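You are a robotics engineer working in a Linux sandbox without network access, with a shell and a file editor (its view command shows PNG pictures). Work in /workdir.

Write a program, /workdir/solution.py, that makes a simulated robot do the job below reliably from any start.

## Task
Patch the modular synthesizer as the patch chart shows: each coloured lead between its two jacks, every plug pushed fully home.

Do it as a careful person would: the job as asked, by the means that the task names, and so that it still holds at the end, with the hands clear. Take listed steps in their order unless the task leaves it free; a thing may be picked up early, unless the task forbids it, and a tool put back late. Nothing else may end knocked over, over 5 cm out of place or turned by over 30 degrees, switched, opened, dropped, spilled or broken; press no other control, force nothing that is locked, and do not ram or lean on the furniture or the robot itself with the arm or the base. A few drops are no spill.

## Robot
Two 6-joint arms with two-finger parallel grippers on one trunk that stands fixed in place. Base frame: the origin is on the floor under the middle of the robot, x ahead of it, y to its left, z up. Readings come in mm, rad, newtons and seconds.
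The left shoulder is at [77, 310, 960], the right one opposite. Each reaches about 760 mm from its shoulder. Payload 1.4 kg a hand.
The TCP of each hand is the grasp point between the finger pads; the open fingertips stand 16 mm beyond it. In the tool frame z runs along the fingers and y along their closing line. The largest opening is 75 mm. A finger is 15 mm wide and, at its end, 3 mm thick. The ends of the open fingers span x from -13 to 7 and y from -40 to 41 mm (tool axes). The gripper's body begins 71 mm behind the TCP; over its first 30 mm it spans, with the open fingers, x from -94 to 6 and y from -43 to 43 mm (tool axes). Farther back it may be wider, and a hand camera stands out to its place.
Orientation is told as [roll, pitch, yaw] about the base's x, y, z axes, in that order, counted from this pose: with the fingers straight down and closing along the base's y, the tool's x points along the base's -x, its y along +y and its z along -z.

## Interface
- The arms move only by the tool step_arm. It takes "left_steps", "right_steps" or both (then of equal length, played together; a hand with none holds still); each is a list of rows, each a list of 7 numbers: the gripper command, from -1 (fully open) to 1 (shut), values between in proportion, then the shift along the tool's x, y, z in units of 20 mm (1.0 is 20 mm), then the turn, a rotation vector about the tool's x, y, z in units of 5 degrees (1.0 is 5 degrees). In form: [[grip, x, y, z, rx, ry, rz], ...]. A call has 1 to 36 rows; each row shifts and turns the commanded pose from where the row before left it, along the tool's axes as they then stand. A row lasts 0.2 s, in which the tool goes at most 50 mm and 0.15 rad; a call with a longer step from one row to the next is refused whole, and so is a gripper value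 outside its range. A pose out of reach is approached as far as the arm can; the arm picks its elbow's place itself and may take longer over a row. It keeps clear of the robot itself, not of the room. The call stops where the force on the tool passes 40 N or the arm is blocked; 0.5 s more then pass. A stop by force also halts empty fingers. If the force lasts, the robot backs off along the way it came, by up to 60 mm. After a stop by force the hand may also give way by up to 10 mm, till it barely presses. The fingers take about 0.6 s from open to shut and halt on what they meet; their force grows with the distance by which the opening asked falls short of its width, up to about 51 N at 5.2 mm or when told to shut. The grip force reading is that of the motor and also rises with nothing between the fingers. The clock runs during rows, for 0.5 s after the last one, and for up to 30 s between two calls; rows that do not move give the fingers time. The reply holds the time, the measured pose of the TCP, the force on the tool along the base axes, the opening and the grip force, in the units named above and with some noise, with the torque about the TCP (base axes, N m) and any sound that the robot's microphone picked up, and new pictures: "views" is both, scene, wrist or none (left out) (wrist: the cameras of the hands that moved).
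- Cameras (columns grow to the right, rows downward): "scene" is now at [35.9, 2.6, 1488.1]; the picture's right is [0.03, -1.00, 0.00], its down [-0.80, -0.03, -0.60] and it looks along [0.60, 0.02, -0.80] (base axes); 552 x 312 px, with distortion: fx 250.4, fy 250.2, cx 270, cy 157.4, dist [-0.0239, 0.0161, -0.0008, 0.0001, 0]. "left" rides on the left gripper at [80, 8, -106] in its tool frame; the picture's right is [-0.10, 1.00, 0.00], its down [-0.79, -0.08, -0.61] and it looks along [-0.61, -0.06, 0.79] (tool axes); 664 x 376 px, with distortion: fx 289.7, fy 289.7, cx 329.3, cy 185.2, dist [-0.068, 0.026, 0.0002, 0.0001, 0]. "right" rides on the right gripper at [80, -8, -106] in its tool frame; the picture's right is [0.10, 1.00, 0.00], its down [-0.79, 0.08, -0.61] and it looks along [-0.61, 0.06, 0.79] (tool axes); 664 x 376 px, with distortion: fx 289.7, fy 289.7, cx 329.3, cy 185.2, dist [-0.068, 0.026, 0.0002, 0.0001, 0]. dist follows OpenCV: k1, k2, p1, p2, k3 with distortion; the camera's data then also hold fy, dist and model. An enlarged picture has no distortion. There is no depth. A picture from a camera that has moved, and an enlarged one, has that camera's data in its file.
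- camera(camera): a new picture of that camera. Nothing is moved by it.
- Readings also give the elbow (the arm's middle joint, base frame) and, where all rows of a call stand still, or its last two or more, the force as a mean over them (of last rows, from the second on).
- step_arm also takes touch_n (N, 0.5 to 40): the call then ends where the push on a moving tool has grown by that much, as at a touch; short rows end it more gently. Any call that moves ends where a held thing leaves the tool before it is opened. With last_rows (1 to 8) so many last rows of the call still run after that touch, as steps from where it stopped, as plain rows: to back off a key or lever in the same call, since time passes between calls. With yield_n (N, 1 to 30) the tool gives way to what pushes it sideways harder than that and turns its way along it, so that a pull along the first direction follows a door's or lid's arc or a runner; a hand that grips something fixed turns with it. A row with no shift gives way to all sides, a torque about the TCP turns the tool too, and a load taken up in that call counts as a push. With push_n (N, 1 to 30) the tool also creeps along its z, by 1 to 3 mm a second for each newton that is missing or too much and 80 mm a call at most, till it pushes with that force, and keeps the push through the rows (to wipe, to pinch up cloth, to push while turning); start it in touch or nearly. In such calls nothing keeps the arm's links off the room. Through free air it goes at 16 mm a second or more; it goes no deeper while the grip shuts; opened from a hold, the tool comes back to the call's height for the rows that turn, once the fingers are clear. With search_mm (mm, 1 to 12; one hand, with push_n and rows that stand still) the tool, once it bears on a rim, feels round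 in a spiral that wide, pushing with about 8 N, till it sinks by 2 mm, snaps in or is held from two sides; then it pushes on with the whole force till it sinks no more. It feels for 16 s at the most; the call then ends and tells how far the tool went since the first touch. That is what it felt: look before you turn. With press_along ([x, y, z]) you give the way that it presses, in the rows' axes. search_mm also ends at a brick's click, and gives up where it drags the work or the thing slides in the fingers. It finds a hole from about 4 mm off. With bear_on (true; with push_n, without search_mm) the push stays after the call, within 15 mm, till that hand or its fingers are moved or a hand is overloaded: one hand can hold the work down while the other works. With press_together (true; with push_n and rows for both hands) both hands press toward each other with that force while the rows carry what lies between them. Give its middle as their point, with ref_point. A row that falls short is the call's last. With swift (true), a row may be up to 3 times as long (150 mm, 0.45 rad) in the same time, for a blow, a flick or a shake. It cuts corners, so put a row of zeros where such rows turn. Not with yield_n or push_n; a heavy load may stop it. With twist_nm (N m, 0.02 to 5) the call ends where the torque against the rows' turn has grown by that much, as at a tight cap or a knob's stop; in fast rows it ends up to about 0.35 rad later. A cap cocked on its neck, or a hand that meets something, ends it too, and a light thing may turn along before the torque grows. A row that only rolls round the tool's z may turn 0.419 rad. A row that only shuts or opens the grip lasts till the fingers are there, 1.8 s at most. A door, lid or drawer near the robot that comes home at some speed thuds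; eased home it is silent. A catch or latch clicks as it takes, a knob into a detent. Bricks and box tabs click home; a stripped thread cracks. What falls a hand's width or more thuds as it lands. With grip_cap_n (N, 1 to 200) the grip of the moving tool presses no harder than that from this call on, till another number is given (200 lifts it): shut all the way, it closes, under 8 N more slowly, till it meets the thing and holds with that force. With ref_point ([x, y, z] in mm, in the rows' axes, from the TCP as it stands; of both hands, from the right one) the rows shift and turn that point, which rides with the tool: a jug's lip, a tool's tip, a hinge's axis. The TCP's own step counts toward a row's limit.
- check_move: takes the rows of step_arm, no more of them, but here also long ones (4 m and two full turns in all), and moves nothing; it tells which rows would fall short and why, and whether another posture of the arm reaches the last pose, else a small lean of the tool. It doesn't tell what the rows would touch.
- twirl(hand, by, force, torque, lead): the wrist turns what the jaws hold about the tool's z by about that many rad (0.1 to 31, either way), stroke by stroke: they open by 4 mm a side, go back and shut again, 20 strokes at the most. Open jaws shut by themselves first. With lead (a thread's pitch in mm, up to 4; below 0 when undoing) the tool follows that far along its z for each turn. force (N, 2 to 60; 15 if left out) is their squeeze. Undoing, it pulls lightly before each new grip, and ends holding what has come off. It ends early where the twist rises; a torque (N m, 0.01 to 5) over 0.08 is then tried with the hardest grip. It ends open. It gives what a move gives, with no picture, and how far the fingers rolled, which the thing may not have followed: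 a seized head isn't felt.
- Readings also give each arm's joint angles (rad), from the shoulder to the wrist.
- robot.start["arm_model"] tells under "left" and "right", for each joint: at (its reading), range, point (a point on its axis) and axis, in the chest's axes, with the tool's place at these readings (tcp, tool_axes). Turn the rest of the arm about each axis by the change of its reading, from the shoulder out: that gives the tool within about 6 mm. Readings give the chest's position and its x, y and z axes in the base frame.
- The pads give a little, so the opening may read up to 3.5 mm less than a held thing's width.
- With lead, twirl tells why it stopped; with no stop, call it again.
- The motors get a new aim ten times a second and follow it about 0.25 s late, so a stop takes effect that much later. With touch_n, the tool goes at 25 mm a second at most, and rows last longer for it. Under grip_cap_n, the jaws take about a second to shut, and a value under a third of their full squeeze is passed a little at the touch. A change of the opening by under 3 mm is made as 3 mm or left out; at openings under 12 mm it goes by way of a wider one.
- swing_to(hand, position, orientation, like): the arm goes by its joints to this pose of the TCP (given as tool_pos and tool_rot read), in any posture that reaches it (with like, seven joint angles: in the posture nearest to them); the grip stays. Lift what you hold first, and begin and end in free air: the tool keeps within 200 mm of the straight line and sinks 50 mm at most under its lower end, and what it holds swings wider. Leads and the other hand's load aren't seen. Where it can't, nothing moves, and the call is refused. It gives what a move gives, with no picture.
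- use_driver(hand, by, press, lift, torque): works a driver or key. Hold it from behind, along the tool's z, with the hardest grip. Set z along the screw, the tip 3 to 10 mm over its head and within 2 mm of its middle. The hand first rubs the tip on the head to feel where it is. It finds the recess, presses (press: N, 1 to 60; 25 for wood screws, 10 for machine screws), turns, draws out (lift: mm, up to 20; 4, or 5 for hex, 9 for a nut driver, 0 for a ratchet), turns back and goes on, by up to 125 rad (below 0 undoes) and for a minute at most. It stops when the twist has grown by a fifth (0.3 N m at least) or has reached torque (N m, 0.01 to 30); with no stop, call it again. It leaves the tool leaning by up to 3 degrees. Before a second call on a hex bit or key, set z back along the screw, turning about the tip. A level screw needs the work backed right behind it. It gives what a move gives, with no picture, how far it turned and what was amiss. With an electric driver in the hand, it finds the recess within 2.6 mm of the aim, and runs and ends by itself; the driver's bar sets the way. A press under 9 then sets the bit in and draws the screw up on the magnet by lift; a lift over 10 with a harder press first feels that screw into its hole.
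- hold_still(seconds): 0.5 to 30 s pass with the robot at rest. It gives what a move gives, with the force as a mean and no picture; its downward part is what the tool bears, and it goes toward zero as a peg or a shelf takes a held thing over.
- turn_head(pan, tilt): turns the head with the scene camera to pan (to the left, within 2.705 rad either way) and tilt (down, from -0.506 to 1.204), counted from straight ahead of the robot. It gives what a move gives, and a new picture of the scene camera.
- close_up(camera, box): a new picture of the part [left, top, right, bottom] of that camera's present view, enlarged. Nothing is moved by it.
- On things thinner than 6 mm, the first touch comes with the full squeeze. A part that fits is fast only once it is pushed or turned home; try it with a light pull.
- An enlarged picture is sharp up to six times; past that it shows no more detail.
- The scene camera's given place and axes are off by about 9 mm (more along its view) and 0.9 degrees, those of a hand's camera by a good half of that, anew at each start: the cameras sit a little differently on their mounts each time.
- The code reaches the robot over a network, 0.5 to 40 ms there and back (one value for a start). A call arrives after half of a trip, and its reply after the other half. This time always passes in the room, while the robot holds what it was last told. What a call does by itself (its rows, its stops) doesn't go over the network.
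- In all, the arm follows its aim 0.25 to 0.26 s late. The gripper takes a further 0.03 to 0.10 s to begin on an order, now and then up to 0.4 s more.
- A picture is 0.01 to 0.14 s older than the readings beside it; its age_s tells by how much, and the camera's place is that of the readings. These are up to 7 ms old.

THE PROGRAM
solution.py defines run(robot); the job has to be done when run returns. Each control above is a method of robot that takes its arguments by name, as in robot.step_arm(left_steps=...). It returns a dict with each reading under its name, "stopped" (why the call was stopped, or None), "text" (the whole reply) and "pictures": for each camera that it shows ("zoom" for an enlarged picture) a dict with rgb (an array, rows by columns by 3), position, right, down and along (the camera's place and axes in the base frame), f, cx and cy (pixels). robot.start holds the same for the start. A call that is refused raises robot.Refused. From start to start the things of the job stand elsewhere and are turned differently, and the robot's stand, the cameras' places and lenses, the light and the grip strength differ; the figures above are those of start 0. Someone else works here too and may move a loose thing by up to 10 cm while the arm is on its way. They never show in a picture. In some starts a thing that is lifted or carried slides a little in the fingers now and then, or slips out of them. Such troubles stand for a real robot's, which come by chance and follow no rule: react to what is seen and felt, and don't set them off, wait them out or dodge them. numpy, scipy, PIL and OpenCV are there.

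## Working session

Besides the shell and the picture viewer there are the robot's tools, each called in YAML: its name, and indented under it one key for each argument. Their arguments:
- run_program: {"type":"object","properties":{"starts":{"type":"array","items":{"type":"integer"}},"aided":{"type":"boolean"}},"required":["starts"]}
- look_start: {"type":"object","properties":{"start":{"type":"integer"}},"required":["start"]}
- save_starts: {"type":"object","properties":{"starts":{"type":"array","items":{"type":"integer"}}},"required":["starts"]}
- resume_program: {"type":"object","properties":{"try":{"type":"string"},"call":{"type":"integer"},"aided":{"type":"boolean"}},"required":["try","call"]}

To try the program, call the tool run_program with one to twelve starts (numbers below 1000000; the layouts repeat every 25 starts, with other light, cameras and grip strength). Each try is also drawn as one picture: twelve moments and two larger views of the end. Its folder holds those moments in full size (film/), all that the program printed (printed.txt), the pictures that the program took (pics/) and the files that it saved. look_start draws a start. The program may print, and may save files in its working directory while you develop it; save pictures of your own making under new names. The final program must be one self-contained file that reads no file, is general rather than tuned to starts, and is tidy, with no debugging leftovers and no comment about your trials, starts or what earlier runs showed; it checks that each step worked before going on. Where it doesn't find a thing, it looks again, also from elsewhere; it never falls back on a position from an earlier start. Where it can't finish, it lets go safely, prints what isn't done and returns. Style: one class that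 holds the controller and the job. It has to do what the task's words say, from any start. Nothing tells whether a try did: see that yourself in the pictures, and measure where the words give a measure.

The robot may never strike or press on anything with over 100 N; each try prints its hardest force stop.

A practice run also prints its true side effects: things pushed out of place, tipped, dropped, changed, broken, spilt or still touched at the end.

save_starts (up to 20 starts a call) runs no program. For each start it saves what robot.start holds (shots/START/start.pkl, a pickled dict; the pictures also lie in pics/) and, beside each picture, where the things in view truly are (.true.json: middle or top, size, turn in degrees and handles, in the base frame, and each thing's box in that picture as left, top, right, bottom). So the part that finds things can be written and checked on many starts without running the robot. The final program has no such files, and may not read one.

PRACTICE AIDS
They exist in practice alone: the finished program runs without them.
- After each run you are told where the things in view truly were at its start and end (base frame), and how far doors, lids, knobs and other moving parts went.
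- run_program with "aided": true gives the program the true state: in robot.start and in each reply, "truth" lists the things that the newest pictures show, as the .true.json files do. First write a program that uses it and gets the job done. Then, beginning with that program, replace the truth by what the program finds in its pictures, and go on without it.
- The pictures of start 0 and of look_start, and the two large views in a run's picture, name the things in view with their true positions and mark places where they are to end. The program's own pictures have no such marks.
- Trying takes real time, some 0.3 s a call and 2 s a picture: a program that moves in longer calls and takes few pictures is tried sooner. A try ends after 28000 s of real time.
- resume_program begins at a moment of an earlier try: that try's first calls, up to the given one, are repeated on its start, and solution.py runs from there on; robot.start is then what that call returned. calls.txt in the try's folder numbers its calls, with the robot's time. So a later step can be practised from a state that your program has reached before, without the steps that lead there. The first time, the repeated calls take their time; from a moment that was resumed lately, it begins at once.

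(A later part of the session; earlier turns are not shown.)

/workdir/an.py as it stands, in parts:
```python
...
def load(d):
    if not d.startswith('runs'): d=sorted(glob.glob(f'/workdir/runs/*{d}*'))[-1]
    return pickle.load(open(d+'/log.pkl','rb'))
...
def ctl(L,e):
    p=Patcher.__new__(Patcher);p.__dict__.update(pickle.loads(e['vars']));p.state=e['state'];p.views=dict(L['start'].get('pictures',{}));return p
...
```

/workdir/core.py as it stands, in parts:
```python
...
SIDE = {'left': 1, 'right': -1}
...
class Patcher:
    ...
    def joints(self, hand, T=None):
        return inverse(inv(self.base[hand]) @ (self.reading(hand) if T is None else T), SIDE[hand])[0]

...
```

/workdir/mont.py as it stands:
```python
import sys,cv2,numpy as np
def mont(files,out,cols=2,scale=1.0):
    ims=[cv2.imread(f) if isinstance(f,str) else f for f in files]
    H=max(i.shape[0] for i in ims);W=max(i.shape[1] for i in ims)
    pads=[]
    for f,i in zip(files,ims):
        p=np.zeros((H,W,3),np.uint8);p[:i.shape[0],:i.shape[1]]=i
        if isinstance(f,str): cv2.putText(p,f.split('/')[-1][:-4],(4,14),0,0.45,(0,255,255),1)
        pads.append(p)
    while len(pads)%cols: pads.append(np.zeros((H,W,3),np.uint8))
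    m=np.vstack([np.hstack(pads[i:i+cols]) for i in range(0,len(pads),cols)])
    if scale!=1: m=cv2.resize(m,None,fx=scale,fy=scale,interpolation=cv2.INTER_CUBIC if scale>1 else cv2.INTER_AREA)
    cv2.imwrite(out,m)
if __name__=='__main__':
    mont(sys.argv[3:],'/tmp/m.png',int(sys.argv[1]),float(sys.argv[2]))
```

run_program:
  starts: [0,6,10,21]

```text
start 0: the program ran to its end; ended at 62 s after 79 calls; force stops 0; side effects: none; picture: runs/019_start0/film.png
truly, at the start (base frame, mm): red patch lead middle [625.0, 25.0, 752.0]; patch plug middle [710.0, 47.0, 755.0], turned -90.0 degrees; patch plug middle [710.0, 3.0, 755.0], turned -90.0 degrees; yellow patch lead middle [625.0, 115.0, 752.0]; patch plug middle [710.0, 137.0, 755.0], turned -90.0 degrees; patch plug middle [710.0, 93.0, 755.0], turned -90.0 degrees; green patch lead middle [625.0, -155.0, 752.0]; patch plug middle [710.0, -133.0, 755.0], turned -90.0 degrees; patch plug middle [710.0, -177.0, 755.0], turned -90.0 degrees; blue patch lead middle [625.0, -65.0, 752.0]; patch plug middle [710.0, -43.0, 755.0], turned -90.0 degrees; patch plug middle [710.0, -87.0, 755.0], turned -90.0 degrees; modular synthesizer middle [492.0, -20.0, 791.0], turned -90.0 degrees; synthesizer work board middle [535.0, -20.0, 744.0], turned -90.0 degrees
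truly, at the end (base frame, mm): red patch lead middle [625.0, 25.0, 752.0]; patch plug middle [710.0, 47.0, 755.0], turned -90.0 degrees; patch plug middle [710.0, 3.0, 755.0], turned -90.0 degrees; yellow patch lead middle [625.0, 115.0, 752.0]; patch plug middle [710.0, 137.0, 755.0], turned -90.0 degrees; patch plug middle [710.0, 93.0, 755.0], turned -90.0 degrees; green patch lead middle [625.0, -155.0, 752.0]; patch plug middle [710.0, -133.0, 755.0], turned -90.0 degrees; patch plug middle [710.0, -177.0, 755.0], turned -90.0 degrees; blue patch lead middle [625.0, -65.0, 752.0]; patch plug middle [710.0, -43.0, 755.0], turned -90.0 degrees; patch plug middle [710.0, -87.0, 755.0], turned -90.0 degrees; modular synthesizer middle [492.0, -20.0, 791.0], turned -90.0 degrees; synthesizer work board middle [535.0, -20.0, 744.0], turned -90.0 degrees
0, 0.0, 0.0, '|', 0.0, 0.0, 0.0]
0   -8 [-4.2, 0.6, 0.3, -2.0, -1.8, -3.9, '|', 0.8, 1.1, -0.2] [-4.2, -0.9, 0.7, -1.2, -0.5, -2.3, '|', 0.8, -1.3, 0.2]
0    8 [5.1, -0.1, -0.5, 1.9, 2.2, 4.8, '|', -0.9, -1.4, 0.1] [4.3, 0.4, 0.5, 0.6, 0.5, 2.4, '|', -1.0, 1.2, -0.3]
3   12 [0.5, -0.0, -0.5, 10.8, -0.5, -2.1, '|', -2.1, 1.1, -0.6] [2.3, -1.6, 3.2, 7.6, 1.7, -0.0, '|', -2.6, -1.0, -0.8]
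3    3 [0.8, -0.2, 0.4, 9.1, 1.9, 0.5, '|', -1.9, 1.2, -0.6] [1.5, -0.1, 0.0, 0.4, 0.7, 1.5, '|', -0.3, 0.4, 0.0]
3    3 [3.7, 1.3, -1.4, 2.4, -0.2, 2.1, '|', -0.8, -1.2, -0.2] [-0.2, 0.5, 2.6, 0.0, -0.6, -1.2, '|', -0.9, -0.6, -0.9]
3   -4 [-1.6, -0.9, 1.3, -1.8, -2.4, -1.7, '|', 0.1, 0.2, 0.0] [0.0, 0.0, 0.0, 0.0, 0.0, 0.0, '|', 0.0, 0.0, 0.0]
3   -4 [0.6, 0.1, -1.3, 2.3, 2.0, 0.8, '|', 0.0, 0.1, 0.2] [1.7, -0.4, 0.4, 0.4, 0.7, 1.6, '|', -0.4, 0.4, 0.0]
3   -4 [1.0, -0.3, 0.8, -4.4, 1.4, -0.1, '|', 0.6, -0.5, 0.2] [1.1, -0.6, 0.8, -2.7, 1.9, 0.4, '|', 0.3, 0.3, 0.2]
3   -4 [-2.0, 0.0, -0.5, -6.1, -1.2, 0.1, '|', 1.6, -0.4, 0.5] [-0.5, 0.8, -1.1, 0.1, -0.2, -0.5, '|', 0.3, 0.0, 0.0]
3   -3 [-0.5, 0.3, -0.4, -0.6, -1.1, -0.6, '|', 0.2, -0.1, 0.0] [0.7, -0.7, 0.7, -6.8, 0.4, 2.3, '|', 1.1, 1.0, 0.5]
3   -3 [0.3, -0.0, -0.4, 0.5, 0.1, 0.2, '|', 0.0, -0.1, 0.1] [-1.1, 1.4, -2.4, 2.6, -1.4, -0.6, '|', 0.2, -0.1, 0.0]
3   -3 [-0.5, -0.3, -0.4, -7.1, 0.9, 0.2, '|', 1.7, -0.7, 0.7] [-1.3, 1.1, -4.6, -0.3, -0.5, -1.2, '|', 1.6, 0.5, 0.9]
3   12 [-0.4, 0.5, -1.0, 13.1, -0.5, 0.3, '|', -2.3, 1.5, -0.8] [2.1, -1.1, 3.5, -3.7, 1.9, 1.5, '|', -0.5, 0.3, -0.3]
3    3 [2.6, -0.3, 0.5, -1.9, 1.2, 0.1, '|', -0.1, -0.8, 0.1] [0.3, -1.1, -0.1, 8.4, -1.8, -2.3, '|', -1.7, -0.7, -0.2]
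3    3 [-0.4, -0.6, 3.0, -0.2, -0.2, -1.5, '|', -0.8, 0.7, -0.6] [-3.2, -0.7, 3.3, -3.2, -0.9, -0.3, '|', 0.1, -1.1, -0.5]
3  -18 [-2.1, 0.7, -3.7, -7.0, -3.4, -0.1, '|', 2.6, -1.4, 1.2] [2.6, 0.9, -2.1, -0.3, 1.6, 2.8, '|', 0.3, 1.1, 0.3]
3   -2 [1.4, -1.1, 1.8, -4.0, 2.5, 0.3, '|', 0.3, -0.3, 0.2] [-1.9, 0.1, -0.5, 0.2, -0.4, -0.8, '|', 0.4, -0.5, 0.1]
3   16 [-3.3, 0.5, 0.0, 7.5, -0.3, -0.8, '|', -1.0, 2.0, -0.7] [-2.3, -0.0, 0.2, -0.5, -0.5, -6.4, '|', 0.4, -0.9, 0.0]
3    2 [4.5, -1.2, 1.4, 0.7, 1.5, 1.6, '|', -1.1, -1.0, 0.0] [2.2, 0.2, 1.2, -1.3, 0.1, 0.2, '|', -0.5, 0.6, -0.3]
3   -8 [-0.0, 2.1, -3.0, 3.2, -0.1, 0.6, '|', 0.1, -0.1, -0.1] [1.0, 0.5, -1.2, 0.9, 0.4, 1.0, '|', 0.0, 0.4, 0.1]
3    8 [0.3, -1.7, 4.4, -4.9, 0.2, -0.3, '|', -0.3, 0.1, -0.3] [0.8, -1.1, 0.2, -0.4, -2.3, -1.4, '|', -0.2, 0.6, 0.3]

start 6: the program ran to its end; ended at 59 s after 79 calls; force stops 0; side effects: none; picture: runs/019_start6/film.png
truly, at the start (base frame, mm): red patch lead middle [625.0, 125.0, 752.0]; patch plug middle [710.0, 147.0, 755.0], turned -90.0 degrees; patch plug middle [710.0, 103.0, 755.0], turned -90.0 degrees; yellow patch lead middle [625.0, 215.0, 752.0]; patch plug middle [710.0, 237.0, 755.0], turned -90.0 degrees; patch plug middle [710.0, 193.0, 755.0], turned -90.0 degrees; green patch lead middle [625.0, -55.0, 752.0]; patch plug middle [710.0, -33.0, 755.0], turned -90.0 degrees; patch plug middle [710.0, -77.0, 755.0], turned -90.0 degrees; blue patch lead middle [625.0, 35.0, 752.0]; patch plug middle [710.0, 57.0, 755.0], turned -90.0 degrees; patch plug middle [710.0, 13.0, 755.0], turned -90.0 degrees; modular synthesizer middle [492.0, 80.0, 791.0], turned -90.0 degrees; synthesizer work board middle [535.0, 80.0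, 744.0], turned -90.0 degrees
truly, at the end (base frame, mm): red patch lead middle [625.0, 125.0, 752.0]; patch plug middle [710.0, 147.0, 755.0], turned -90.0 degrees; patch plug middle [710.0, 103.0, 755.0], turned -90.0 degrees; yellow patch lead middle [625.0, 215.0, 752.0]; patch plug middle [710.0, 237.0, 755.0], turned -90.0 degrees; patch plug middle [710.0, 193.0, 755.0], turned -90.0 degrees; green patch lead middle [625.0, -55.0, 752.0]; patch plug middle [710.0, -33.0, 755.0], turned -90.0 degrees; patch plug middle [710.0, -77.0, 755.0], turned -90.0 degrees; blue patch lead middle [625.0, 35.0, 752.0]; modular synthesizer middle [492.0, 80.0, 791.0], turned -90.0 degrees; synthesizer work board middle [535.0, 80.0, 744.0], turned -90.0 degrees
 -0.2, -0.3, '|', -0.1, -0.2, 0.1]
0   -8 [-6.9, 0.5, -0.5, 0.1, -1.7, -2.5, '|', 1.1, 2.0, -0.1] [-2.4, 0.7, 0.5, -1.1, 0.3, 0.5, '|', 0.4, -0.8, -0.3]
0    8 [4.6, -0.3, 1.7, -1.9, 1.2, -2.3, '|', -0.8, -1.1, -0.2] [5.3, -1.8, 1.8, 0.3, 0.6, -0.5, '|', -1.3, 1.3, 0.1]
3   12 [0.8, -0.3, -4.7, 13.9, -2.9, -0.5, '|', -1.6, 0.1, 0.4] [0.8, 0.0, 0.4, 3.7, -1.1, 2.7, '|', -1.1, 0.0, -0.4]
3    3 [-0.6, 0.6, -1.0, 1.7, 2.4, 1.6, '|', 0.2, 0.5, 0.0] [-0.4, 0.1, -0.1, -0.1, -0.2, -0.4, '|', 0.1, -0.1, 0.0]
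3    3 [-0.9, -0.1, 2.1, -2.2, -0.4, -0.8, '|', -0.1, 0.4, -0.4] [2.6, -0.1, -0.8, 6.8, 0.2, -2.4, '|', -1.5, 0.0, -0.2]
3   -4 [0.9, -0.5, 0.2, 0.0, -0.5, -1.0, '|', -0.2, -0.3, 0.1] [-0.6, 0.4, -0.6, 0.5, 0.6, 1.3, '|', 0.2, -0.2, 0.0]
3   -4 [0.3, 1.5, -1.2, 1.6, -0.8, 0.8, '|', -0.2, -0.2, -0.3] [0.0, 0.0, 0.0, 0.0, 0.0, 0.0, '|', 0.0, 0.0, 0.0]
3   -4 [1.5, -0.4, 0.7, -4.5, 3.0, 0.3, '|', 0.7, -0.5, 0.3] [1.4, 1.2, 0.4, -8.6, 2.1, 1.2, '|', 1.4, 1.1, 0.1]
3   -4 [-3.0, -0.3, -1.1, 0.9, -4.9, 0.7, '|', 0.3, 0.1, 0.2] [-0.3, -0.4, 0.1, 0.3, -0.1, -0.2, '|', 0.0, -0.1, 0.1]
3   -3 [-0.9, -0.8, -0.9, -2.7, 0.6, -1.9, '|', 1.1, -0.1, 0.7] [-0.7, 0.4, 0.9, -7.0, 0.3, -0.3, '|', 1.2, 0.4, 0.1]
3   -3 [4.7, 1.6, -3.1, -1.0, 6.1, 1.7, '|', 0.7, -1.3, 0.5] [0.3, 0.2, -0.3, 0.1, 0.1, 0.2, '|', 0.0, 0.1, 0.0]
3   -3 [-2.5, -0.3, 0.2, -2.5, -4.6, 0.6, '|', 0.5, -0.2, 0.1] [1.4, 0.2, -0.3, 0.5, 0.6, 1.3, '|', -0.2, 0.4, 0.0]
3   12 [0.9, -0.7, 6.8, -3.9, -0.1, -1.2, '|', -1.5, 0.6, -1.4] [-3.4, -1.5, 2.8, 6.0, -5.7, -2.9, '|', -1.8, -1.6, -0.8]
3    3 [0.4, 0.1, 0.3, -0.3, 0.2, 0.4, '|', -0.1, -0.1, -0.1] [-1.0, 0.7, 0.2, -1.7, 2.7, -0.2, '|', 0.6, -0.6, -0.1]
3    3 [-0.1, -0.6, -3.0, 15.4, 0.2, 0.4, '|', -2.0, 1.3, 0.0] [1.8, -0.3, -0.6, 1.4, 0.8, 1.7, '|', -0.3, 0.5, 0.2]
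3  -18 [-1.6, 0.2, -2.9, -12.2, 2.7, 0.9, '|', 3.8, -1.2, 1.6] [-3.2, 0.2, -1.7, -7.2, -5.2, -1.6, '|', 2.1, 0.9, 0.8]
3   -2 [0.9, -0.3, 2.7, -5.2, -0.9, -0.9, '|', 0.0, -0.5, -0.3] [4.7, 1.6, -0.9, -4.6, 3.6, 1.4, '|', 0.5, 1.7, 0.1]
3   16 [1.8, 1.2, -1.7, 11.7, 1.0, 1.0, '|', -2.1, 0.7, -0.7] [-2.2, -2.8, 1.8, 6.1, 2.9, -0.5, '|', -0.9, -2.1, 0.1]
3    2 [0.9, -0.2, -0.8, 1.2, 0.4, 0.9, '|', -0.1, -0.3, 0.2] [3.2, 2.1, 1.4, 0.0, -0.0, 0.2, '|', -1.2, 0.6, -1.1]
3   -8 [-1.5, 0.9, -3.1, 2.4, 0.2, 0.5, '|', 0.7, 0.2, 0.4] [-1.1, 0.7, -0.5, 0.0, 0.4, 0.9, '|', 0.3, -0.3, -0.1]
3    8 [-1.5, -0.4, 0.7, -1.7, -2.4, -1.6, '|', 0.2, 0.1, 0.0] [-1.5, -1.4, 2.9, -1.8, -0.6, -1.4, '|', -0.2, -0.7, -0.2]

start 10: the program ran to its end; ended at 63 s after 79 calls; force stops 0; side effects: none; picture: runs/019_start10/film.png
truly, at the start (base frame, mm): red patch lead middle [625.0, 75.0, 752.0]; patch plug middle [710.0, 97.0, 755.0], turned -90.0 degrees; patch plug middle [710.0, 53.0, 755.0], turned -90.0 degrees; yellow patch lead middle [625.0, 165.0, 752.0]; patch plug middle [710.0, 187.0, 755.0], turned -90.0 degrees; patch plug middle [710.0, 143.0, 755.0], turned -90.0 degrees; green patch lead middle [625.0, -105.0, 752.0]; patch plug middle [710.0, -83.0, 755.0], turned -90.0 degrees; patch plug middle [710.0, -127.0, 755.0], turned -90.0 degrees; blue patch lead middle [625.0, -15.0, 752.0]; patch plug middle [710.0, 7.0, 755.0], turned -90.0 degrees; patch plug middle [710.0, -37.0, 755.0], turned -90.0 degrees; modular synthesizer middle [492.0, 30.0, 791.0], turned -90.0 degrees; synthesizer work board middle [535.0, 30.0, 744.0], turned -90.0 degrees
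truly, at the end (base frame, mm): red patch lead middle [625.0, 75.0, 752.0]; patch plug middle [710.0, 97.0, 755.0], turned -90.0 degrees; patch plug middle [710.0, 53.0, 755.0], turned -90.0 degrees; yellow patch lead middle [625.0, 165.0, 752.0]; patch plug middle [710.0, 187.0, 755.0], turned -90.0 degrees; patch plug middle [710.0, 143.0, 755.0], turned -90.0 degrees; green patch lead middle [625.0, -105.0, 752.0]; patch plug middle [710.0, -83.0, 755.0], turned -90.0 degrees; patch plug middle [710.0, -127.0, 755.0], turned -90.0 degrees; blue patch lead middle [625.0, -15.0, 752.0]; patch plug middle [710.0, 7.0, 755.0], turned -90.0 degrees; patch plug middle [710.0, -37.0, 755.0], turned -90.0 degrees; modular synthesizer middle [492.0, 30.0, 791.0], turned -90.0 degrees; synthesizer work board middle [535.0, 30.0, 744.0], turned -90.0 degrees
 -0.1, '|', -0.6, 0.0, -1.0]
0   -8 [-4.4, 0.1, 0.4, -0.3, 0.3, -2.9, '|', 0.7, 1.6, -0.1] [-7.0, -2.0, 1.0, 1.2, -1.8, -2.6, '|', 0.7, -2.3, 0.3]
0    8 [4.2, -0.6, 0.6, 0.8, 1.4, 3.1, '|', -0.9, -1.1, 0.0] [7.2, 0.5, 0.6, -0.8, 2.3, 3.7, '|', -1.1, 2.1, -0.2]
3   12 [-1.0, -1.3, 3.7, 3.0, 3.5, -1.2, '|', -1.2, 1.9, -0.7] [-1.4, 0.5, -1.1, 9.9, -2.2, -0.6, '|', -1.6, -1.2, -0.6]
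3    3 [3.0, 0.9, -0.3, 1.0, -1.4, -0.5, '|', -0.8, -1.0, -0.3] [1.1, 0.2, 0.1, -0.1, 0.5, 1.1, '|', -0.2, 0.3, -0.1]
3    3 [-0.4, -2.0, 2.1, 0.3, 0.7, 1.5, '|', -0.4, 0.5, 0.1] [-0.1, 1.1, -0.6, 7.3, -0.7, 0.1, '|', -1.4, -0.8, -0.7]
3   -4 [0.7, 0.3, 0.2, -0.8, -0.5, -1.2, '|', -0.1, -0.3, -0.1] [0.2, -0.4, 0.1, 1.2, -0.3, -1.4, '|', -0.3, -0.1, 0.0]
3   -4 [-1.2, 0.3, -1.4, 1.3, 0.3, 0.7, '|', 0.4, 0.3, 0.2] [1.3, -0.1, 0.6, -4.8, 0.7, 0.1, '|', 0.6, 0.8, 0.2]
3   -4 [0.0, -1.2, -2.6, 0.1, -0.3, -0.9, '|', 0.9, -0.6, 1.1] [-0.6, -1.4, 2.2, -5.2, 0.7, 0.2, '|', 0.6, 0.0, 0.2]
3   -4 [0.5, 1.1, 0.3, -3.7, -4.2, -0.2, '|', 0.1, -1.1, -0.3] [0.3, 0.2, -0.3, 0.1, 0.1, 0.2, '|', 0.0, 0.1, 0.0]
3   -3 [-0.8, -1.2, 0.2, -7.4, 1.6, 0.6, '|', 1.8, -0.5, 0.9] [2.4, 0.2, -5.9, 2.6, 0.7, -0.4, '|', 1.0, 1.5, 1.4]
3   -3 [-1.3, 0.4, -1.0, 0.5, -0.1, -0.3, '|', 0.4, 0.3, 0.1] [-1.5, 0.2, -0.1, -6.9, -1.8, 0.4, '|', 1.5, 0.7, 0.4]
3   -3 [0.3, 0.2, -0.3, 0.1, 0.1, 0.2, '|', 0.0, -0.1, 0.0] [-1.0, -0.1, 0.8, -2.5, 1.0, -0.4, '|', 0.5, -0.3, 0.0]
3   12 [1.3, 0.3, 0.1, -0.3, 0.1, 0.2, '|', -0.2, -0.4, -0.1] [1.7, 0.1, -0.8, 8.8, -0.3, 1.0, '|', -1.8, -0.3, -0.4]
3    3 [0.7, 0.5, -0.7, 2.8, 2.5, -0.5, '|', -0.3, 0.4, -0.1] [-1.6, 0.4, -0.0, -0.2, 0.2, 0.4, '|', 0.3, -0.5, -0.1]
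3    3 [-1.4, 0.6, -0.3, 8.7, -0.8, -0.7, '|', -1.5, 1.4, -0.7] [-1.0, 0.5, -0.6, -0.2, -0.4, -1.0, '|', 0.3, -0.2, 0.0]
3  -18 [2.2, 1.5, -0.7, -11.3, 2.1, 1.0, '|', 2.1, -1.9, 0.5] [2.6, -1.6, 2.6, -5.5, 0.4, -0.6, '|', 0.0, 1.0, 0.2]
3   -2 [-0.7, 0.5, -0.2, -0.2, 0.1, 0.2, '|', 0.2, 0.2, -0.1] [-1.3, 0.4, -1.0, 0.5, -0.1, -0.3, '|', 0.4, -0.3, 0.1]
3   16 [-2.4, 0.5, 5.4, 1.8, -0.8, -0.1, '|', -1.8, 2.0, -1.8] [-0.9, -0.8, 1.6, -1.0, -0.4, -0.8, '|', -0.1, -0.4, -0.1]
3    2 [2.7, -2.1, 2.6, -2.9, -0.1, -0.9, '|', -0.5, -0.8, 0.2] [-1.4, 1.7, -1.2, 9.1, -1.8, 2.1, '|', -1.5, -1.1, -0.9]
3   -8 [-0.8, 0.5, -1.1, 1.0, 0.5, 1.1, '|', 0.3, 0.2, 0.1] [4.0, -0.7, -1.0, -0.5, 2.3, 1.2, '|', 0.0, 1.3, 0.6]
3    8 [-0.7, -0.3, -0.0, 0.2, -0.3, -0.6, '|', 0.1, 0.2, 0.1] [-1.4, 0.0, 0.5, -0.9, -0.6, -1.3, '|', 0.2, -0.4, -0.1]

start 21: the program ran to its end; ended at 61 s after 79 calls; force stops 0; side effects: none; picture: runs/019_start21/film.png
truly, at the start (base frame, mm): red patch lead middle [625.0, -75.0, 752.0]; patch plug middle [710.0, -53.0, 755.0], turned -90.0 degrees; patch plug middle [710.0, -97.0, 755.0], turned -90.0 degrees; yellow patch lead middle [625.0, 15.0, 752.0]; patch plug middle [710.0, 37.0, 755.0], turned -90.0 degrees; patch plug middle [710.0, -7.0, 755.0], turned -90.0 degrees; green patch lead middle [625.0, -255.0, 752.0]; patch plug middle [710.0, -233.0, 755.0], turned -90.0 degrees; patch plug middle [710.0, -277.0, 755.0], turned -90.0 degrees; blue patch lead middle [625.0, -165.0, 752.0]; patch plug middle [710.0, -143.0, 755.0], turned -90.0 degrees; patch plug middle [710.0, -187.0, 755.0], turned -90.0 degrees; modular synthesizer middle [492.0, -120.0, 791.0], turned -90.0 degrees; synthesizer work board middle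 [535.0, -120.0, 744.0], turned -90.0 degrees
truly, at the end (base frame, mm): red patch lead middle [625.0, -75.0, 752.0]; patch plug middle [710.0, -53.0, 755.0], turned -90.0 degrees; patch plug middle [710.0, -97.0, 755.0], turned -90.0 degrees; yellow patch lead middle [625.0, 15.0, 752.0]; patch plug middle [710.0, 37.0, 755.0], turned -90.0 degrees; patch plug middle [710.0, -7.0, 755.0], turned -90.0 degrees; green patch lead middle [625.0, -255.0, 752.0]; modular synthesizer middle [492.0, -120.0, 791.0], turned -90.0 degrees; synthesizer work board middle [535.0, -120.0, 744.0], turned -90.0 degrees; teal t-shirt middle [752.0, 320.0, 751.0], its own corners (two of the hem, then the upper outer ends) [[595.0, 274.0, 749.0], [595.0, 366.0, 750.0], [697.0, 420.0, 750.0], [697.0, 219.0, 750.0]], the middle of its top edge [569.0, 320.0, 742.0], 28% lying open
 -2.2, '|', -0.3, 0.6, 0.2]
0   -8 [-4.2, 0.1, 0.4, -0.8, -0.5, -1.1, '|', 0.7, 1.3, -0.1] [-2.6, -0.1, 0.5, -1.5, 0.2, -0.8, '|', 0.6, -0.8, 0.0]
0    8 [4.3, 0.5, -0.6, -0.3, -0.7, 1.9, '|', -0.6, -1.7, 0.0] [2.4, -0.3, 0.0, -0.6, -1.6, 0.1, '|', -0.4, 1.1, 0.1]
3   12 [2.5, 0.3, 0.9, 6.6, -0.9, -0.2, '|', -2.1, 0.1, -0.8] [1.1, 0.8, 0.6, 8.9, 1.6, 1.0, '|', -2.1, -1.1, -1.0]
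3    3 [-2.4, -1.0, 0.7, 2.1, -1.1, -1.7, '|', -0.2, 1.0, 0.0] [0.0, 0.0, 0.0, 0.0, 0.0, 0.0, '|', 0.0, 0.0, 0.0]
3    3 [3.2, 0.2, 0.0, 1.1, 2.3, 1.4, '|', -0.6, -0.6, -0.1] [1.6, -0.4, 0.3, 12.9, -0.0, 1.1, '|', -2.9, -1.1, -0.8]
3   -4 [-0.5, 0.3, -0.7, 1.2, -0.7, -0.3, '|', 0.0, 0.1, 0.0] [0.9, -0.5, -0.5, -4.3, 1.0, -0.5, '|', 1.0, 0.8, 0.6]
3   -4 [-0.9, 0.4, -0.0, -0.6, -0.4, -0.8, '|', 0.2, 0.2, -0.1] [-0.4, 0.8, -1.3, 1.4, -0.7, -0.2, '|', 0.1, 0.0, 0.0]
3   -4 [-0.7, -0.4, -1.4, 0.3, -0.7, 0.7, '|', 0.5, -0.2, 0.5] [-0.4, -0.5, 1.8, -9.2, 0.4, 1.2, '|', 1.4, 0.7, 0.3]
3   -4 [3.6, -0.6, -1.1, -2.9, 4.4, 2.0, '|', 0.7, -1.2, 0.8] [-0.1, 0.5, -1.1, 0.6, -0.0, -0.1, '|', 0.2, 0.1, 0.1]
3   -3 [-0.8, 0.8, -1.4, 0.7, -1.7, -0.6, '|', 0.2, -0.1, 0.0] [-2.9, -0.5, -0.7, -0.6, -1.2, -0.4, '|', 0.8, -0.5, 0.4]
3   -3 [0.0, 0.0, 0.0, 0.0, 0.0, 0.0, '|', 0.0, 0.0, 0.0] [4.8, 0.5, 1.8, -7.3, 3.6, 2.0, '|', 0.3, 1.6, -0.1]
3   -3 [-2.5, -0.5, 0.0, -11.0, -1.7, 0.9, '|', 2.5, -0.9, 0.9] [0.0, -0.2, -0.2, 0.4, 0.0, 0.0, '|', 0.0, 0.0, 0.1]
3   12 [4.5, 2.2, 1.0, 5.7, 5.3, 1.9, '|', -2.0, 0.3, -1.3] [-0.4, 0.1, -0.1, -0.1, -0.2, -0.4, '|', 0.1, -0.1, 0.0]
3    3 [-3.9, -2.1, 2.0, 4.8, -6.3, -3.1, '|', -1.2, 1.3, -0.3] [0.6, -0.1, 0.6, -0.3, 0.3, 0.6, '|', -0.2, 0.1, -0.1]
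3    3 [-0.3, -0.2, 0.3, -0.1, -0.1, -0.2, '|', 0.0, 0.1, 0.0] [-1.2, 0.9, -1.0, 13.6, -3.0, -2.8, '|', -2.5, -1.6, -1.0]
3  -18 [0.5, -0.0, -1.7, -6.0, 0.9, 1.9, '|', 1.7, -1.2, 0.9] [-3.2, -0.5, -0.0, -15.3, 1.1, 1.1, '|', 3.7, 0.8, 1.2]
3   -2 [-0.9, -0.1, 0.6, -0.8, -0.4, -0.9, '|', 0.1, 0.3, -0.1] [2.5, -1.3, 0.8, -0.4, -1.5, 0.2, '|', -0.6, 1.0, 0.2]
3   16 [-1.4, -0.9, 2.8, 1.9, 0.6, -0.2, '|', -0.9, 1.3, -0.6] [-2.2, 0.8, -0.8, 8.8, 1.1, -1.4, '|', -1.1, -1.9, -0.6]
3    2 [2.2, 0.3, 0.8, 1.3, 0.0, -1.0, '|', -0.9, -0.3, -0.4] [4.1, -0.3, -1.1, 1.7, 0.5, 1.0, '|', -0.6, 1.3, 0.3]
3   -8 [0.0, 1.0, -1.6, 3.2, 0.4, -0.2, '|', -0.2, 0.2, -0.1] [-1.2, 0.1, 0.5, -1.3, -1.4, 0.4, '|', 0.2, -0.1, -0.1]
3    8 [2.4, 0.2, 0.6, -0.2, 1.0, 2.3, '|', -0.5, -0.6, -0.2] [-0.7, -0.1, 0.2, -0.2, -0.3, -0.6, '|', 0.1, -0.2, 0.0]
```

```bash
cd /workdir && head -c 900 runs/019_start0/printed.txt; echo; grep -n -E '^\[|^chest|head' runs/019_start0/printed.txt | head; python3 - <<'E'
exec(open('/workdir/an.py').read())
np.set_printoptions(precision=1,formatter={'float':lambda x:'%5.1f'%x})
L=load('019_start0');log=L['log']
for e in log[1:3]: print(e['text'][:120].replace('\n',' '), e['state']['time'])
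h='left'
q00=None
for i,e in enumerate(log[2:-1],2):
    b=ctl(L,e);cm=pickle.loads(log[i+1]['vars'])['command']
    out=[]
    if q00 is None: q00={h:b.joints(h,cm[h])*1e3 for h in SIDE}
    for h in SIDE:
        q,c=b.joints(h)*1e3-q00[h],b.joints(h,cm[h])*1e3-q00[h]
        out+=[c.round().astype(int).tolist(),q] if h=='left' else [q]
    print('%-24s'%out[0],*out[1:])
E
```

```text
time: 3.7
left_tool_pos: [379.1, 131.3, 840.6]
left_tool_rot: [0.0, -0.52, -0.005]
left_ft_force: [0.2, 0.0, -1.2]
left_moment: [-0.04, -0.02, -0.03]
left_gripper_width: 0.0
left_grasp_force: 36.5
left_joint angles: [0.55, 0.237, 0.0, 2.178, 0.271, 1.833, 0.485]
left_elbow: [129.9, 257.1, 1217.0]
ri 0.7000000000000002 [-0.9  1.3 -2.4]
time: 4.5
left_tool_pos: [379.1, 131.3, 840.5]
left_tool_rot: [0.0, -0.52, -0.005]
left_ft_force: [0.2, 0.4, -0.4]
left_moment: [-0.01, 0.01, -0.06]
left_gripper_width: 0.0
left_grasp_force: 36.0
left_joint angles: [0.55, 0.237, 0.0, 2.178, 0.271, 1.833, 0.485]
left_elbow: [129.9, 257.1, 1217.0]
rig 0.7999999999999998 [-0.5 -1.4 -0.9]
1   12 [2.2, 7.2, -5.3, 8.6, 4.3, 9.0, '|', -0.8, 0.0, -1.5] [1.0, 6.4, -2.4, 2.2, -1.5, -1.0, '|', -0.6, 0.3, -1.7]
1    3 [-0.2, 0.0, -0.5, 0.5, -0.1, -0.2, '|', 0.1, 0.0, 0.1] [2.1, 9.3, -2.3, 3.6, 2.0, 0.1, '|', -1.1, -0.2
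time: 3.7 left_tool_pos: [379.1, 131.3, 840.6] left_tool_rot: [0.0, -0.52, -0.005] left_ft_force: [0.2, 0.0, -1.2] left_ 3.7
time: 4.5 left_tool_pos: [379.1, 131.3, 840.5] left_tool_rot: [0.0, -0.52, -0.005] left_ft_force: [0.2, 0.4, -0.4] left_ 4.5
[0, 0, 0, 0, 0, 0]       [ -3.5   2.0   8.5  -9.2  -5.4  -7.1] [ -2.1  -1.5   6.4  -4.7   1.0  -0.1]
[0, 12, 0, 0, 0, 0]      [ -1.3   9.2   3.2  -0.6  -1.2   1.9] [ -1.1   4.9   3.9  -2.5  -0.5  -1.0]
[0, 15, 0, 0, 0, 0]      [ -1.5   9.2   2.7  -0.1  -1.3   1.8] [  1.0  14.2   1.6   1.0   1.6  -0.9]
[0, 18, 0, 0, 0, 0]      [ -1.6  20.9  -3.5   4.8  -1.5  -0.1] [ -0.2  14.9   0.3   2.8   1.4   0.1]
[0, 14, 0, 0, 0, 0]      [ -0.0  19.5  -3.1   5.3   1.9   1.2] [ -1.7  15.2   0.4   1.9   0.8  -1.3]
[0, 10, 0, 0, 0, 0]      [ -0.6  17.5  -4.0   5.5   1.2   1.0] [  0.3  13.4   4.9  -6.1  -0.4  -0.0]
[0, 6, 0, 0, 0, 0]       [ -2.1  15.6  -3.7   4.9   1.5   0.8] [ -1.4  11.1   3.6  -1.6  -0.7  -1.3]
[0, 2, 0, 0, 0, 0]       [ -0.4   9.4  -3.3   2.9   0.2   1.2] [ -2.4   6.2   2.1   0.9  -1.5  -1.4]
[0, -1, 0, 0, 0, 0]      [ -2.6   4.1  -2.3   1.0   1.6   2.0] [ -2.3   3.4   1.4   4.4  -1.5  -1.3]
[0, -4, 0, 0, 0, 0]      [ -1.6   3.5  -1.9  -1.0  -0.1   0.5] [ -2.6   2.9   1.8   2.6  -0.7  -0.4]
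[0, -7, 0, 0, 0, 0]      [ -0.9   4.8  -4.1   4.7   2.3   2.4] [ -3.6  -0.2   1.1   4.8  -1.6   0.1]
[0, 5, 0, 0, 0, 0]       [ -2.0   3.8   0.1  -1.5   1.0  -2.9] [  1.4   1.6  -0.1   2.6  -0.2   0.6]
[0, 8, 0, 0, 0, 0]       [ -1.6   3.5   0.0  -1.0   1.2  -2.5] [ -1.3   2.6  -0.6   3.8  -1.5   0.3]
[0, 11, 0, 0, 0, 0]      [ -2.5   5.8  -1.6   2.2  -0.2  -2.3] [ -0.3   5.8   2.6  -4.7  -0.9  -1.0]
[0, -7, 0, 0, 0, 0]      [ -0.9   0.1  -0.8   2.4  -0.3  -2.1] [  1.0   4.3  -0.4  -0.8   0.1  -0.1]
[0, -9, 0, 0, 0, 0]      [  0.4  -4.2  -3.0   8.3   0.8  -1.1] [  1.0  -3.0   0.7  -2.7  -1.9   0.4]
[0, 7, 0, 0, 0, 0]       [ -3.1  -1.3  -2.5   7.3  -1.3  -1.8] [ -0.5  -0.1   1.6  -2.9   0.5  -0.8]
[0, 9, 0, 0, 0, 0]       [ -0.4  -1.2  -2.1   7.0  -1.0  -1.1] [ -0.0  -0.5   3.4  -3.2   2.4  -0.1]
[0, 1, 0, 0, 0, 0]       [ -3.0  -0.8  -3.1   7.5  -1.2  -1.7] [  1.3  -0.1   4.4  -4.7   2.1  -0.7]
[0, 9, 0, 0, 0, 0]       [  0.7   3.7  -0.6   4.4  -0.6  -1.8] [  0.2   1.8   4.5  -3.9   1.1   0.8]
[0, 9, 0, 0, 12, 0]      [ -0.5   2.2   1.7   0.1  10.1   0.6] [  1.5   2.5   2.7  -1.8   9.3  -1.2]
[0, 9, 0, 0, 15, 0]      [ -1.2   3.5   0.4  -0.1   9.9   0.0] [  0.9   1.9   3.7  -3.1  11.7  -0.2]
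[0, 9, 0, 0, 18, 0]      [  1.2   4.2   1.2  -0.9  13.1   0.5] [  0.9   1.9   3.7  -3.1  11.7  -0.2]
[0, 9, 0, 0, 14, 0]      [  1.4   3.6   3.3  -3.8  12.8  -1.4] [  0.9   1.9   3.7  -3.1  11.7  -0.2]
[0, 9, 0, 0, 10, 0]      [ -0.5   6.2   1.2  -0.7   8.7  -0.4] [  0.5   4.4   2.2  -2.9   9.7  -2.0]
[0, 9, 0, 0, 6, 0]       [  1.2   5.6   1.4   0.1   9.5   1.2] [  0.9   3.1   3.3   0.5   8.9   0.0]
[0, 9, 0, 0, 2, 0]       [  1.6   6.9   0.1   0.2   9.7   1.6] [  2.9   4.3   2.0   0.9   9.8   1.9]
[0, 9, 0, 0, -1, 0]      [ -0.9   7.1  -0.0   0.3   1.4   1.2] [ -2.6   6.7  -1.1   2.6  -1.2   1.6]
[0, 9, 0, 0, -4, 0]      [ -0.2   5.3   2.0  -0.7  -0.1   1.6] [  1.0   8.3  -1.4   2.7   1.2   3.4]
[0, 9, 0, 0, -7, 0]      [  1.7   6.2   1.3   0.7   0.7   4.4] [  2.6   8.4  -2.1   3.7   1.9   4.9]
[0, 9, 0, 0, 5, 0]       [  2.4   6.1   0.2   4.8   8.1   5.0] [ -1.3   6.5   0.7   0.6   2.1   2.7]
[0, 9, 0, 0, 8, 0]       [  0.7   6.5   1.1   3.6   8.2   5.3] [  0.7   7.2   0.0   2.5   5.6   1.4]
[0, 9, 0, 0, 11, 0]      [  0.7   6.5   1.1   3.6   8.2   5.3] [ -0.9   7.2  -0.0   2.1   4.9  -0.0]
[0, 9, 0, 0, -7, 0]      [ -0.2   5.7   0.8   5.0  -3.8   2.9] [  3.4   8.2  -0.2   3.6  -5.8  -0.1]
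[0, 9, 0, 0, -9, 0]      [  0.1   5.9   0.6   5.1  -3.7   3.1] [  0.9   8.3  -1.3   3.9  -6.9  -0.7]
[0, 9, 0, 0, 7, 0]       [ -0.6   6.0   1.5   0.5   4.6  -0.2] [  1.2   8.5  -0.3   1.3   5.4   0.9]
[0, 9, 0, 0, 9, 0]       [ -1.3   5.9   1.7   0.2   4.3  -2.6] [ -0.9   7.9   0.5   0.9   4.9  -0.0]
[0, 9, 0, 0, 1, 0]       [ -1.3   5.9   1.6   0.2   4.3  -0.8] [  2.8   7.3   0.3   2.4   6.1   2.4]
[0, 9, 0, 0, 9, 0]       [ -1.9   5.8   1.9  -0.6   3.2  -3.3] [ -1.0   7.6   0.2   1.5   7.1   1.5]
[12, 9, 0, 0, 9, 0]      [  5.6   6.4   1.2   1.4   4.3  -1.5] [  7.1   7.9  -2.0   4.1   6.2   1.0]
[15, 9, 0, 0, 9, 0]      [  9.4   4.3   3.1   2.4   3.7  -1.5] [ 12.6   8.4  -0.2   1.4   5.6   1.4]
[18, 9, 0, 0, 9, 0]      [ 11.7   6.3   0.2   5.5   3.4  -3.2] [ 16.8   8.2  -0.3   1.3   4.8   1.4]
[14, 9, 0, 0, 9, 0]      [ 10.1   5.4   3.0   1.5   4.0  -4.3] [ 13.6   8.2  -1.8   3.6   6.0   0.6]
[10, 9, 0, 0, 9, 0]      [ 10.9   5.0   3.1   2.1   4.4  -3.5] [ 12.1   8.2  -0.4   2.2   6.2  -0.8]
[6, 9, 0, 0, 9, 0]       [  8.1   6.2   1.9   2.6   5.3   2.0] [  8.1   8.8  -1.7   2.6   5.8   0.1]
[2, 9, 0, 0, 9, 0]       [  6.3   5.8   1.9   2.5   4.5   0.3] [  4.4   8.2  -0.8   2.0   5.1  -1.6]
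[-1, 9, 0, 0, 9, 0]      [  1.7   7.0  -0.8   5.7   3.3  -1.5] [  2.8   9.7  -2.0   2.5   6.5   1.7]
[-4, 9, 0, 0, 9, 0]      [ -1.5   6.5   1.3   4.6   4.1   0.2] [ -3.0   9.4  -1.9   1.8   4.9  -0.2]
[-7, 9, 0, 0, 9, 0]      [ -5.7   6.3   1.0   5.5   4.9   0.1] [ -6.6   8.6  -1.9   3.1   5.9  -1.5]
[5, 9, 0, 0, 9, 0]       [  3.3   6.1   1.8  -1.5   8.2   0.2] [ -1.8   8.2  -1.3   2.4   5.0  -3.4]
[8, 9, 0, 0, 9, 0]       [  8.7   5.1   3.1  -1.4   8.8   1.5] [  3.3   8.2  -1.8   3.2   5.5  -2.5]
[11, 9, 0, 0, 9, 0]      [ 10.0   6.0   1.8  -0.7   9.4   2.8] [  6.9   8.5  -1.3   3.0   6.6   0.0]
[-7, 9, 0, 0, 9, 0]      [ -2.2   5.7   3.1  -4.8   8.0  -0.9] [ -2.4   9.5  -2.6   4.6   6.9  -1.7]
[-9, 9, 0, 0, 9, 0]      [ -4.1   7.2   1.5  -3.7   9.8   1.2] [ -2.8   9.4  -2.9   4.9   6.7  -2.1]
[7, 9, 0, 0, 9, 0]       [  3.6   6.4   2.1  -4.4   8.4   1.6] [  4.6   8.8  -3.6   5.2   6.9   0.6]
[9, 9, 0, 0, 9, 0]       [  3.6   6.4   2.1  -4.4   8.4   1.6] [  4.6   8.8  -3.6   5.2   6.9   0.6]
[1, 9, 0, 0, 9, 0]       [ -0.6   7.1   2.4  -6.4   6.5  -2.3] [  0.3   7.9  -2.9   4.0   6.4  -1.7]
[9, 9, 0, 0, 9, 0]       [  4.5   7.0   1.9  -4.4   8.8   2.5] [  4.6   8.3  -2.5   4.6   6.9   0.7]
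[9, 9, 0, 12, 9, 0]      [  5.0   6.9   1.4   6.4   8.3   0.4] [  6.9   6.6   0.7  12.2   8.6   0.7]
[9, 9, 0, 15, 9, 0]      [  5.8   6.7   1.8  15.5  10.3   0.9] [  8.4   6.6   0.8  12.6   9.3   2.1]
[9, 9, 0, 18, 9, 0]      [  9.5   8.0   0.4  17.9  10.0   3.0] [  8.2   7.1   3.4  12.7   8.7   0.9]
[9, 9, 0, 14, 9, 0]      [  8.0   7.1   1.7  16.1   7.6   1.2] [  8.2   7.1   3.4  12.7   8.7   0.9]
[9, 9, 0, 10, 9, 0]      [  8.6   7.2   0.4  18.4   9.6   2.1] [  9.9   6.7   3.8  13.1   9.4   2.6]
[9, 9, 0, 6, 9, 0]       [  9.6   6.9   1.2  14.0  11.0   1.9] [ 11.0   6.1   4.6  10.4  11.3   2.9]
[9, 9, 0, 2, 9, 0]       [  7.6   7.0   0.7   7.9   9.9   2.0] [ 10.5   7.0   3.5  10.5  11.0   2.4]
[9, 9, 0, -1, 9, 0]      [  7.1   7.3   0.4   7.3   8.8   1.4] [ 11.2   6.3   4.2   3.7  11.5   4.8]
[9, 9, 0, -4, 9, 0]      [  7.3   7.3  -0.1   7.8   8.9   1.6] [ 10.0   7.6   1.8   6.3  10.0   4.2]
[9, 9, 0, -7, 9, 0]      [  6.8   7.0  -0.5   0.8   9.7   1.8] [  8.8   8.8  -2.9   6.0   9.6   2.9]
[9, 9, 0, 5, 9, 0]       [  6.4   7.5  -1.5  13.9   9.2   2.1] [ 10.9   7.6   0.7   2.3  11.5   4.5]
[9, 9, 0, 8, 9, 0]       [  9.0   7.3  -1.0  11.9  10.4   2.2] [ 11.2   6.5   0.6  10.7   9.6   2.2]
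[9, 9, 0, 11, 9, 0]      [  8.6   6.7   2.0  11.8  10.2   0.7] [  8.0   5.9   3.9   7.5   8.7   1.9]
[9, 9, 0, -7, 9, 0]      [  6.5   7.3  -1.7   4.8   6.9   0.6] [ 10.6   6.8   1.9   7.2  10.3   4.7]
[9, 9, 0, -9, 9, 0]      [  7.9   6.3   0.0   0.8   9.3   0.9] [  8.8   6.9   1.3   7.5   9.9   3.9]
[9, 9, 0, 7, 9, 0]       [  4.6   6.8   0.1   8.2   9.0   0.1] [  6.5   6.8   1.5   7.0   9.5  -2.5]
[9, 9, 0, 9, 9, 0]       [  9.1   5.6   1.4   8.9  10.6   1.7] [  8.7   7.0   2.7   5.6   9.6  -2.3]
[9, 9, 0, 1, 9, 0]       [  9.1   7.7  -1.6  12.1  10.5   2.3] [  9.8   7.5   1.5   6.6  10.0  -1.3]
```

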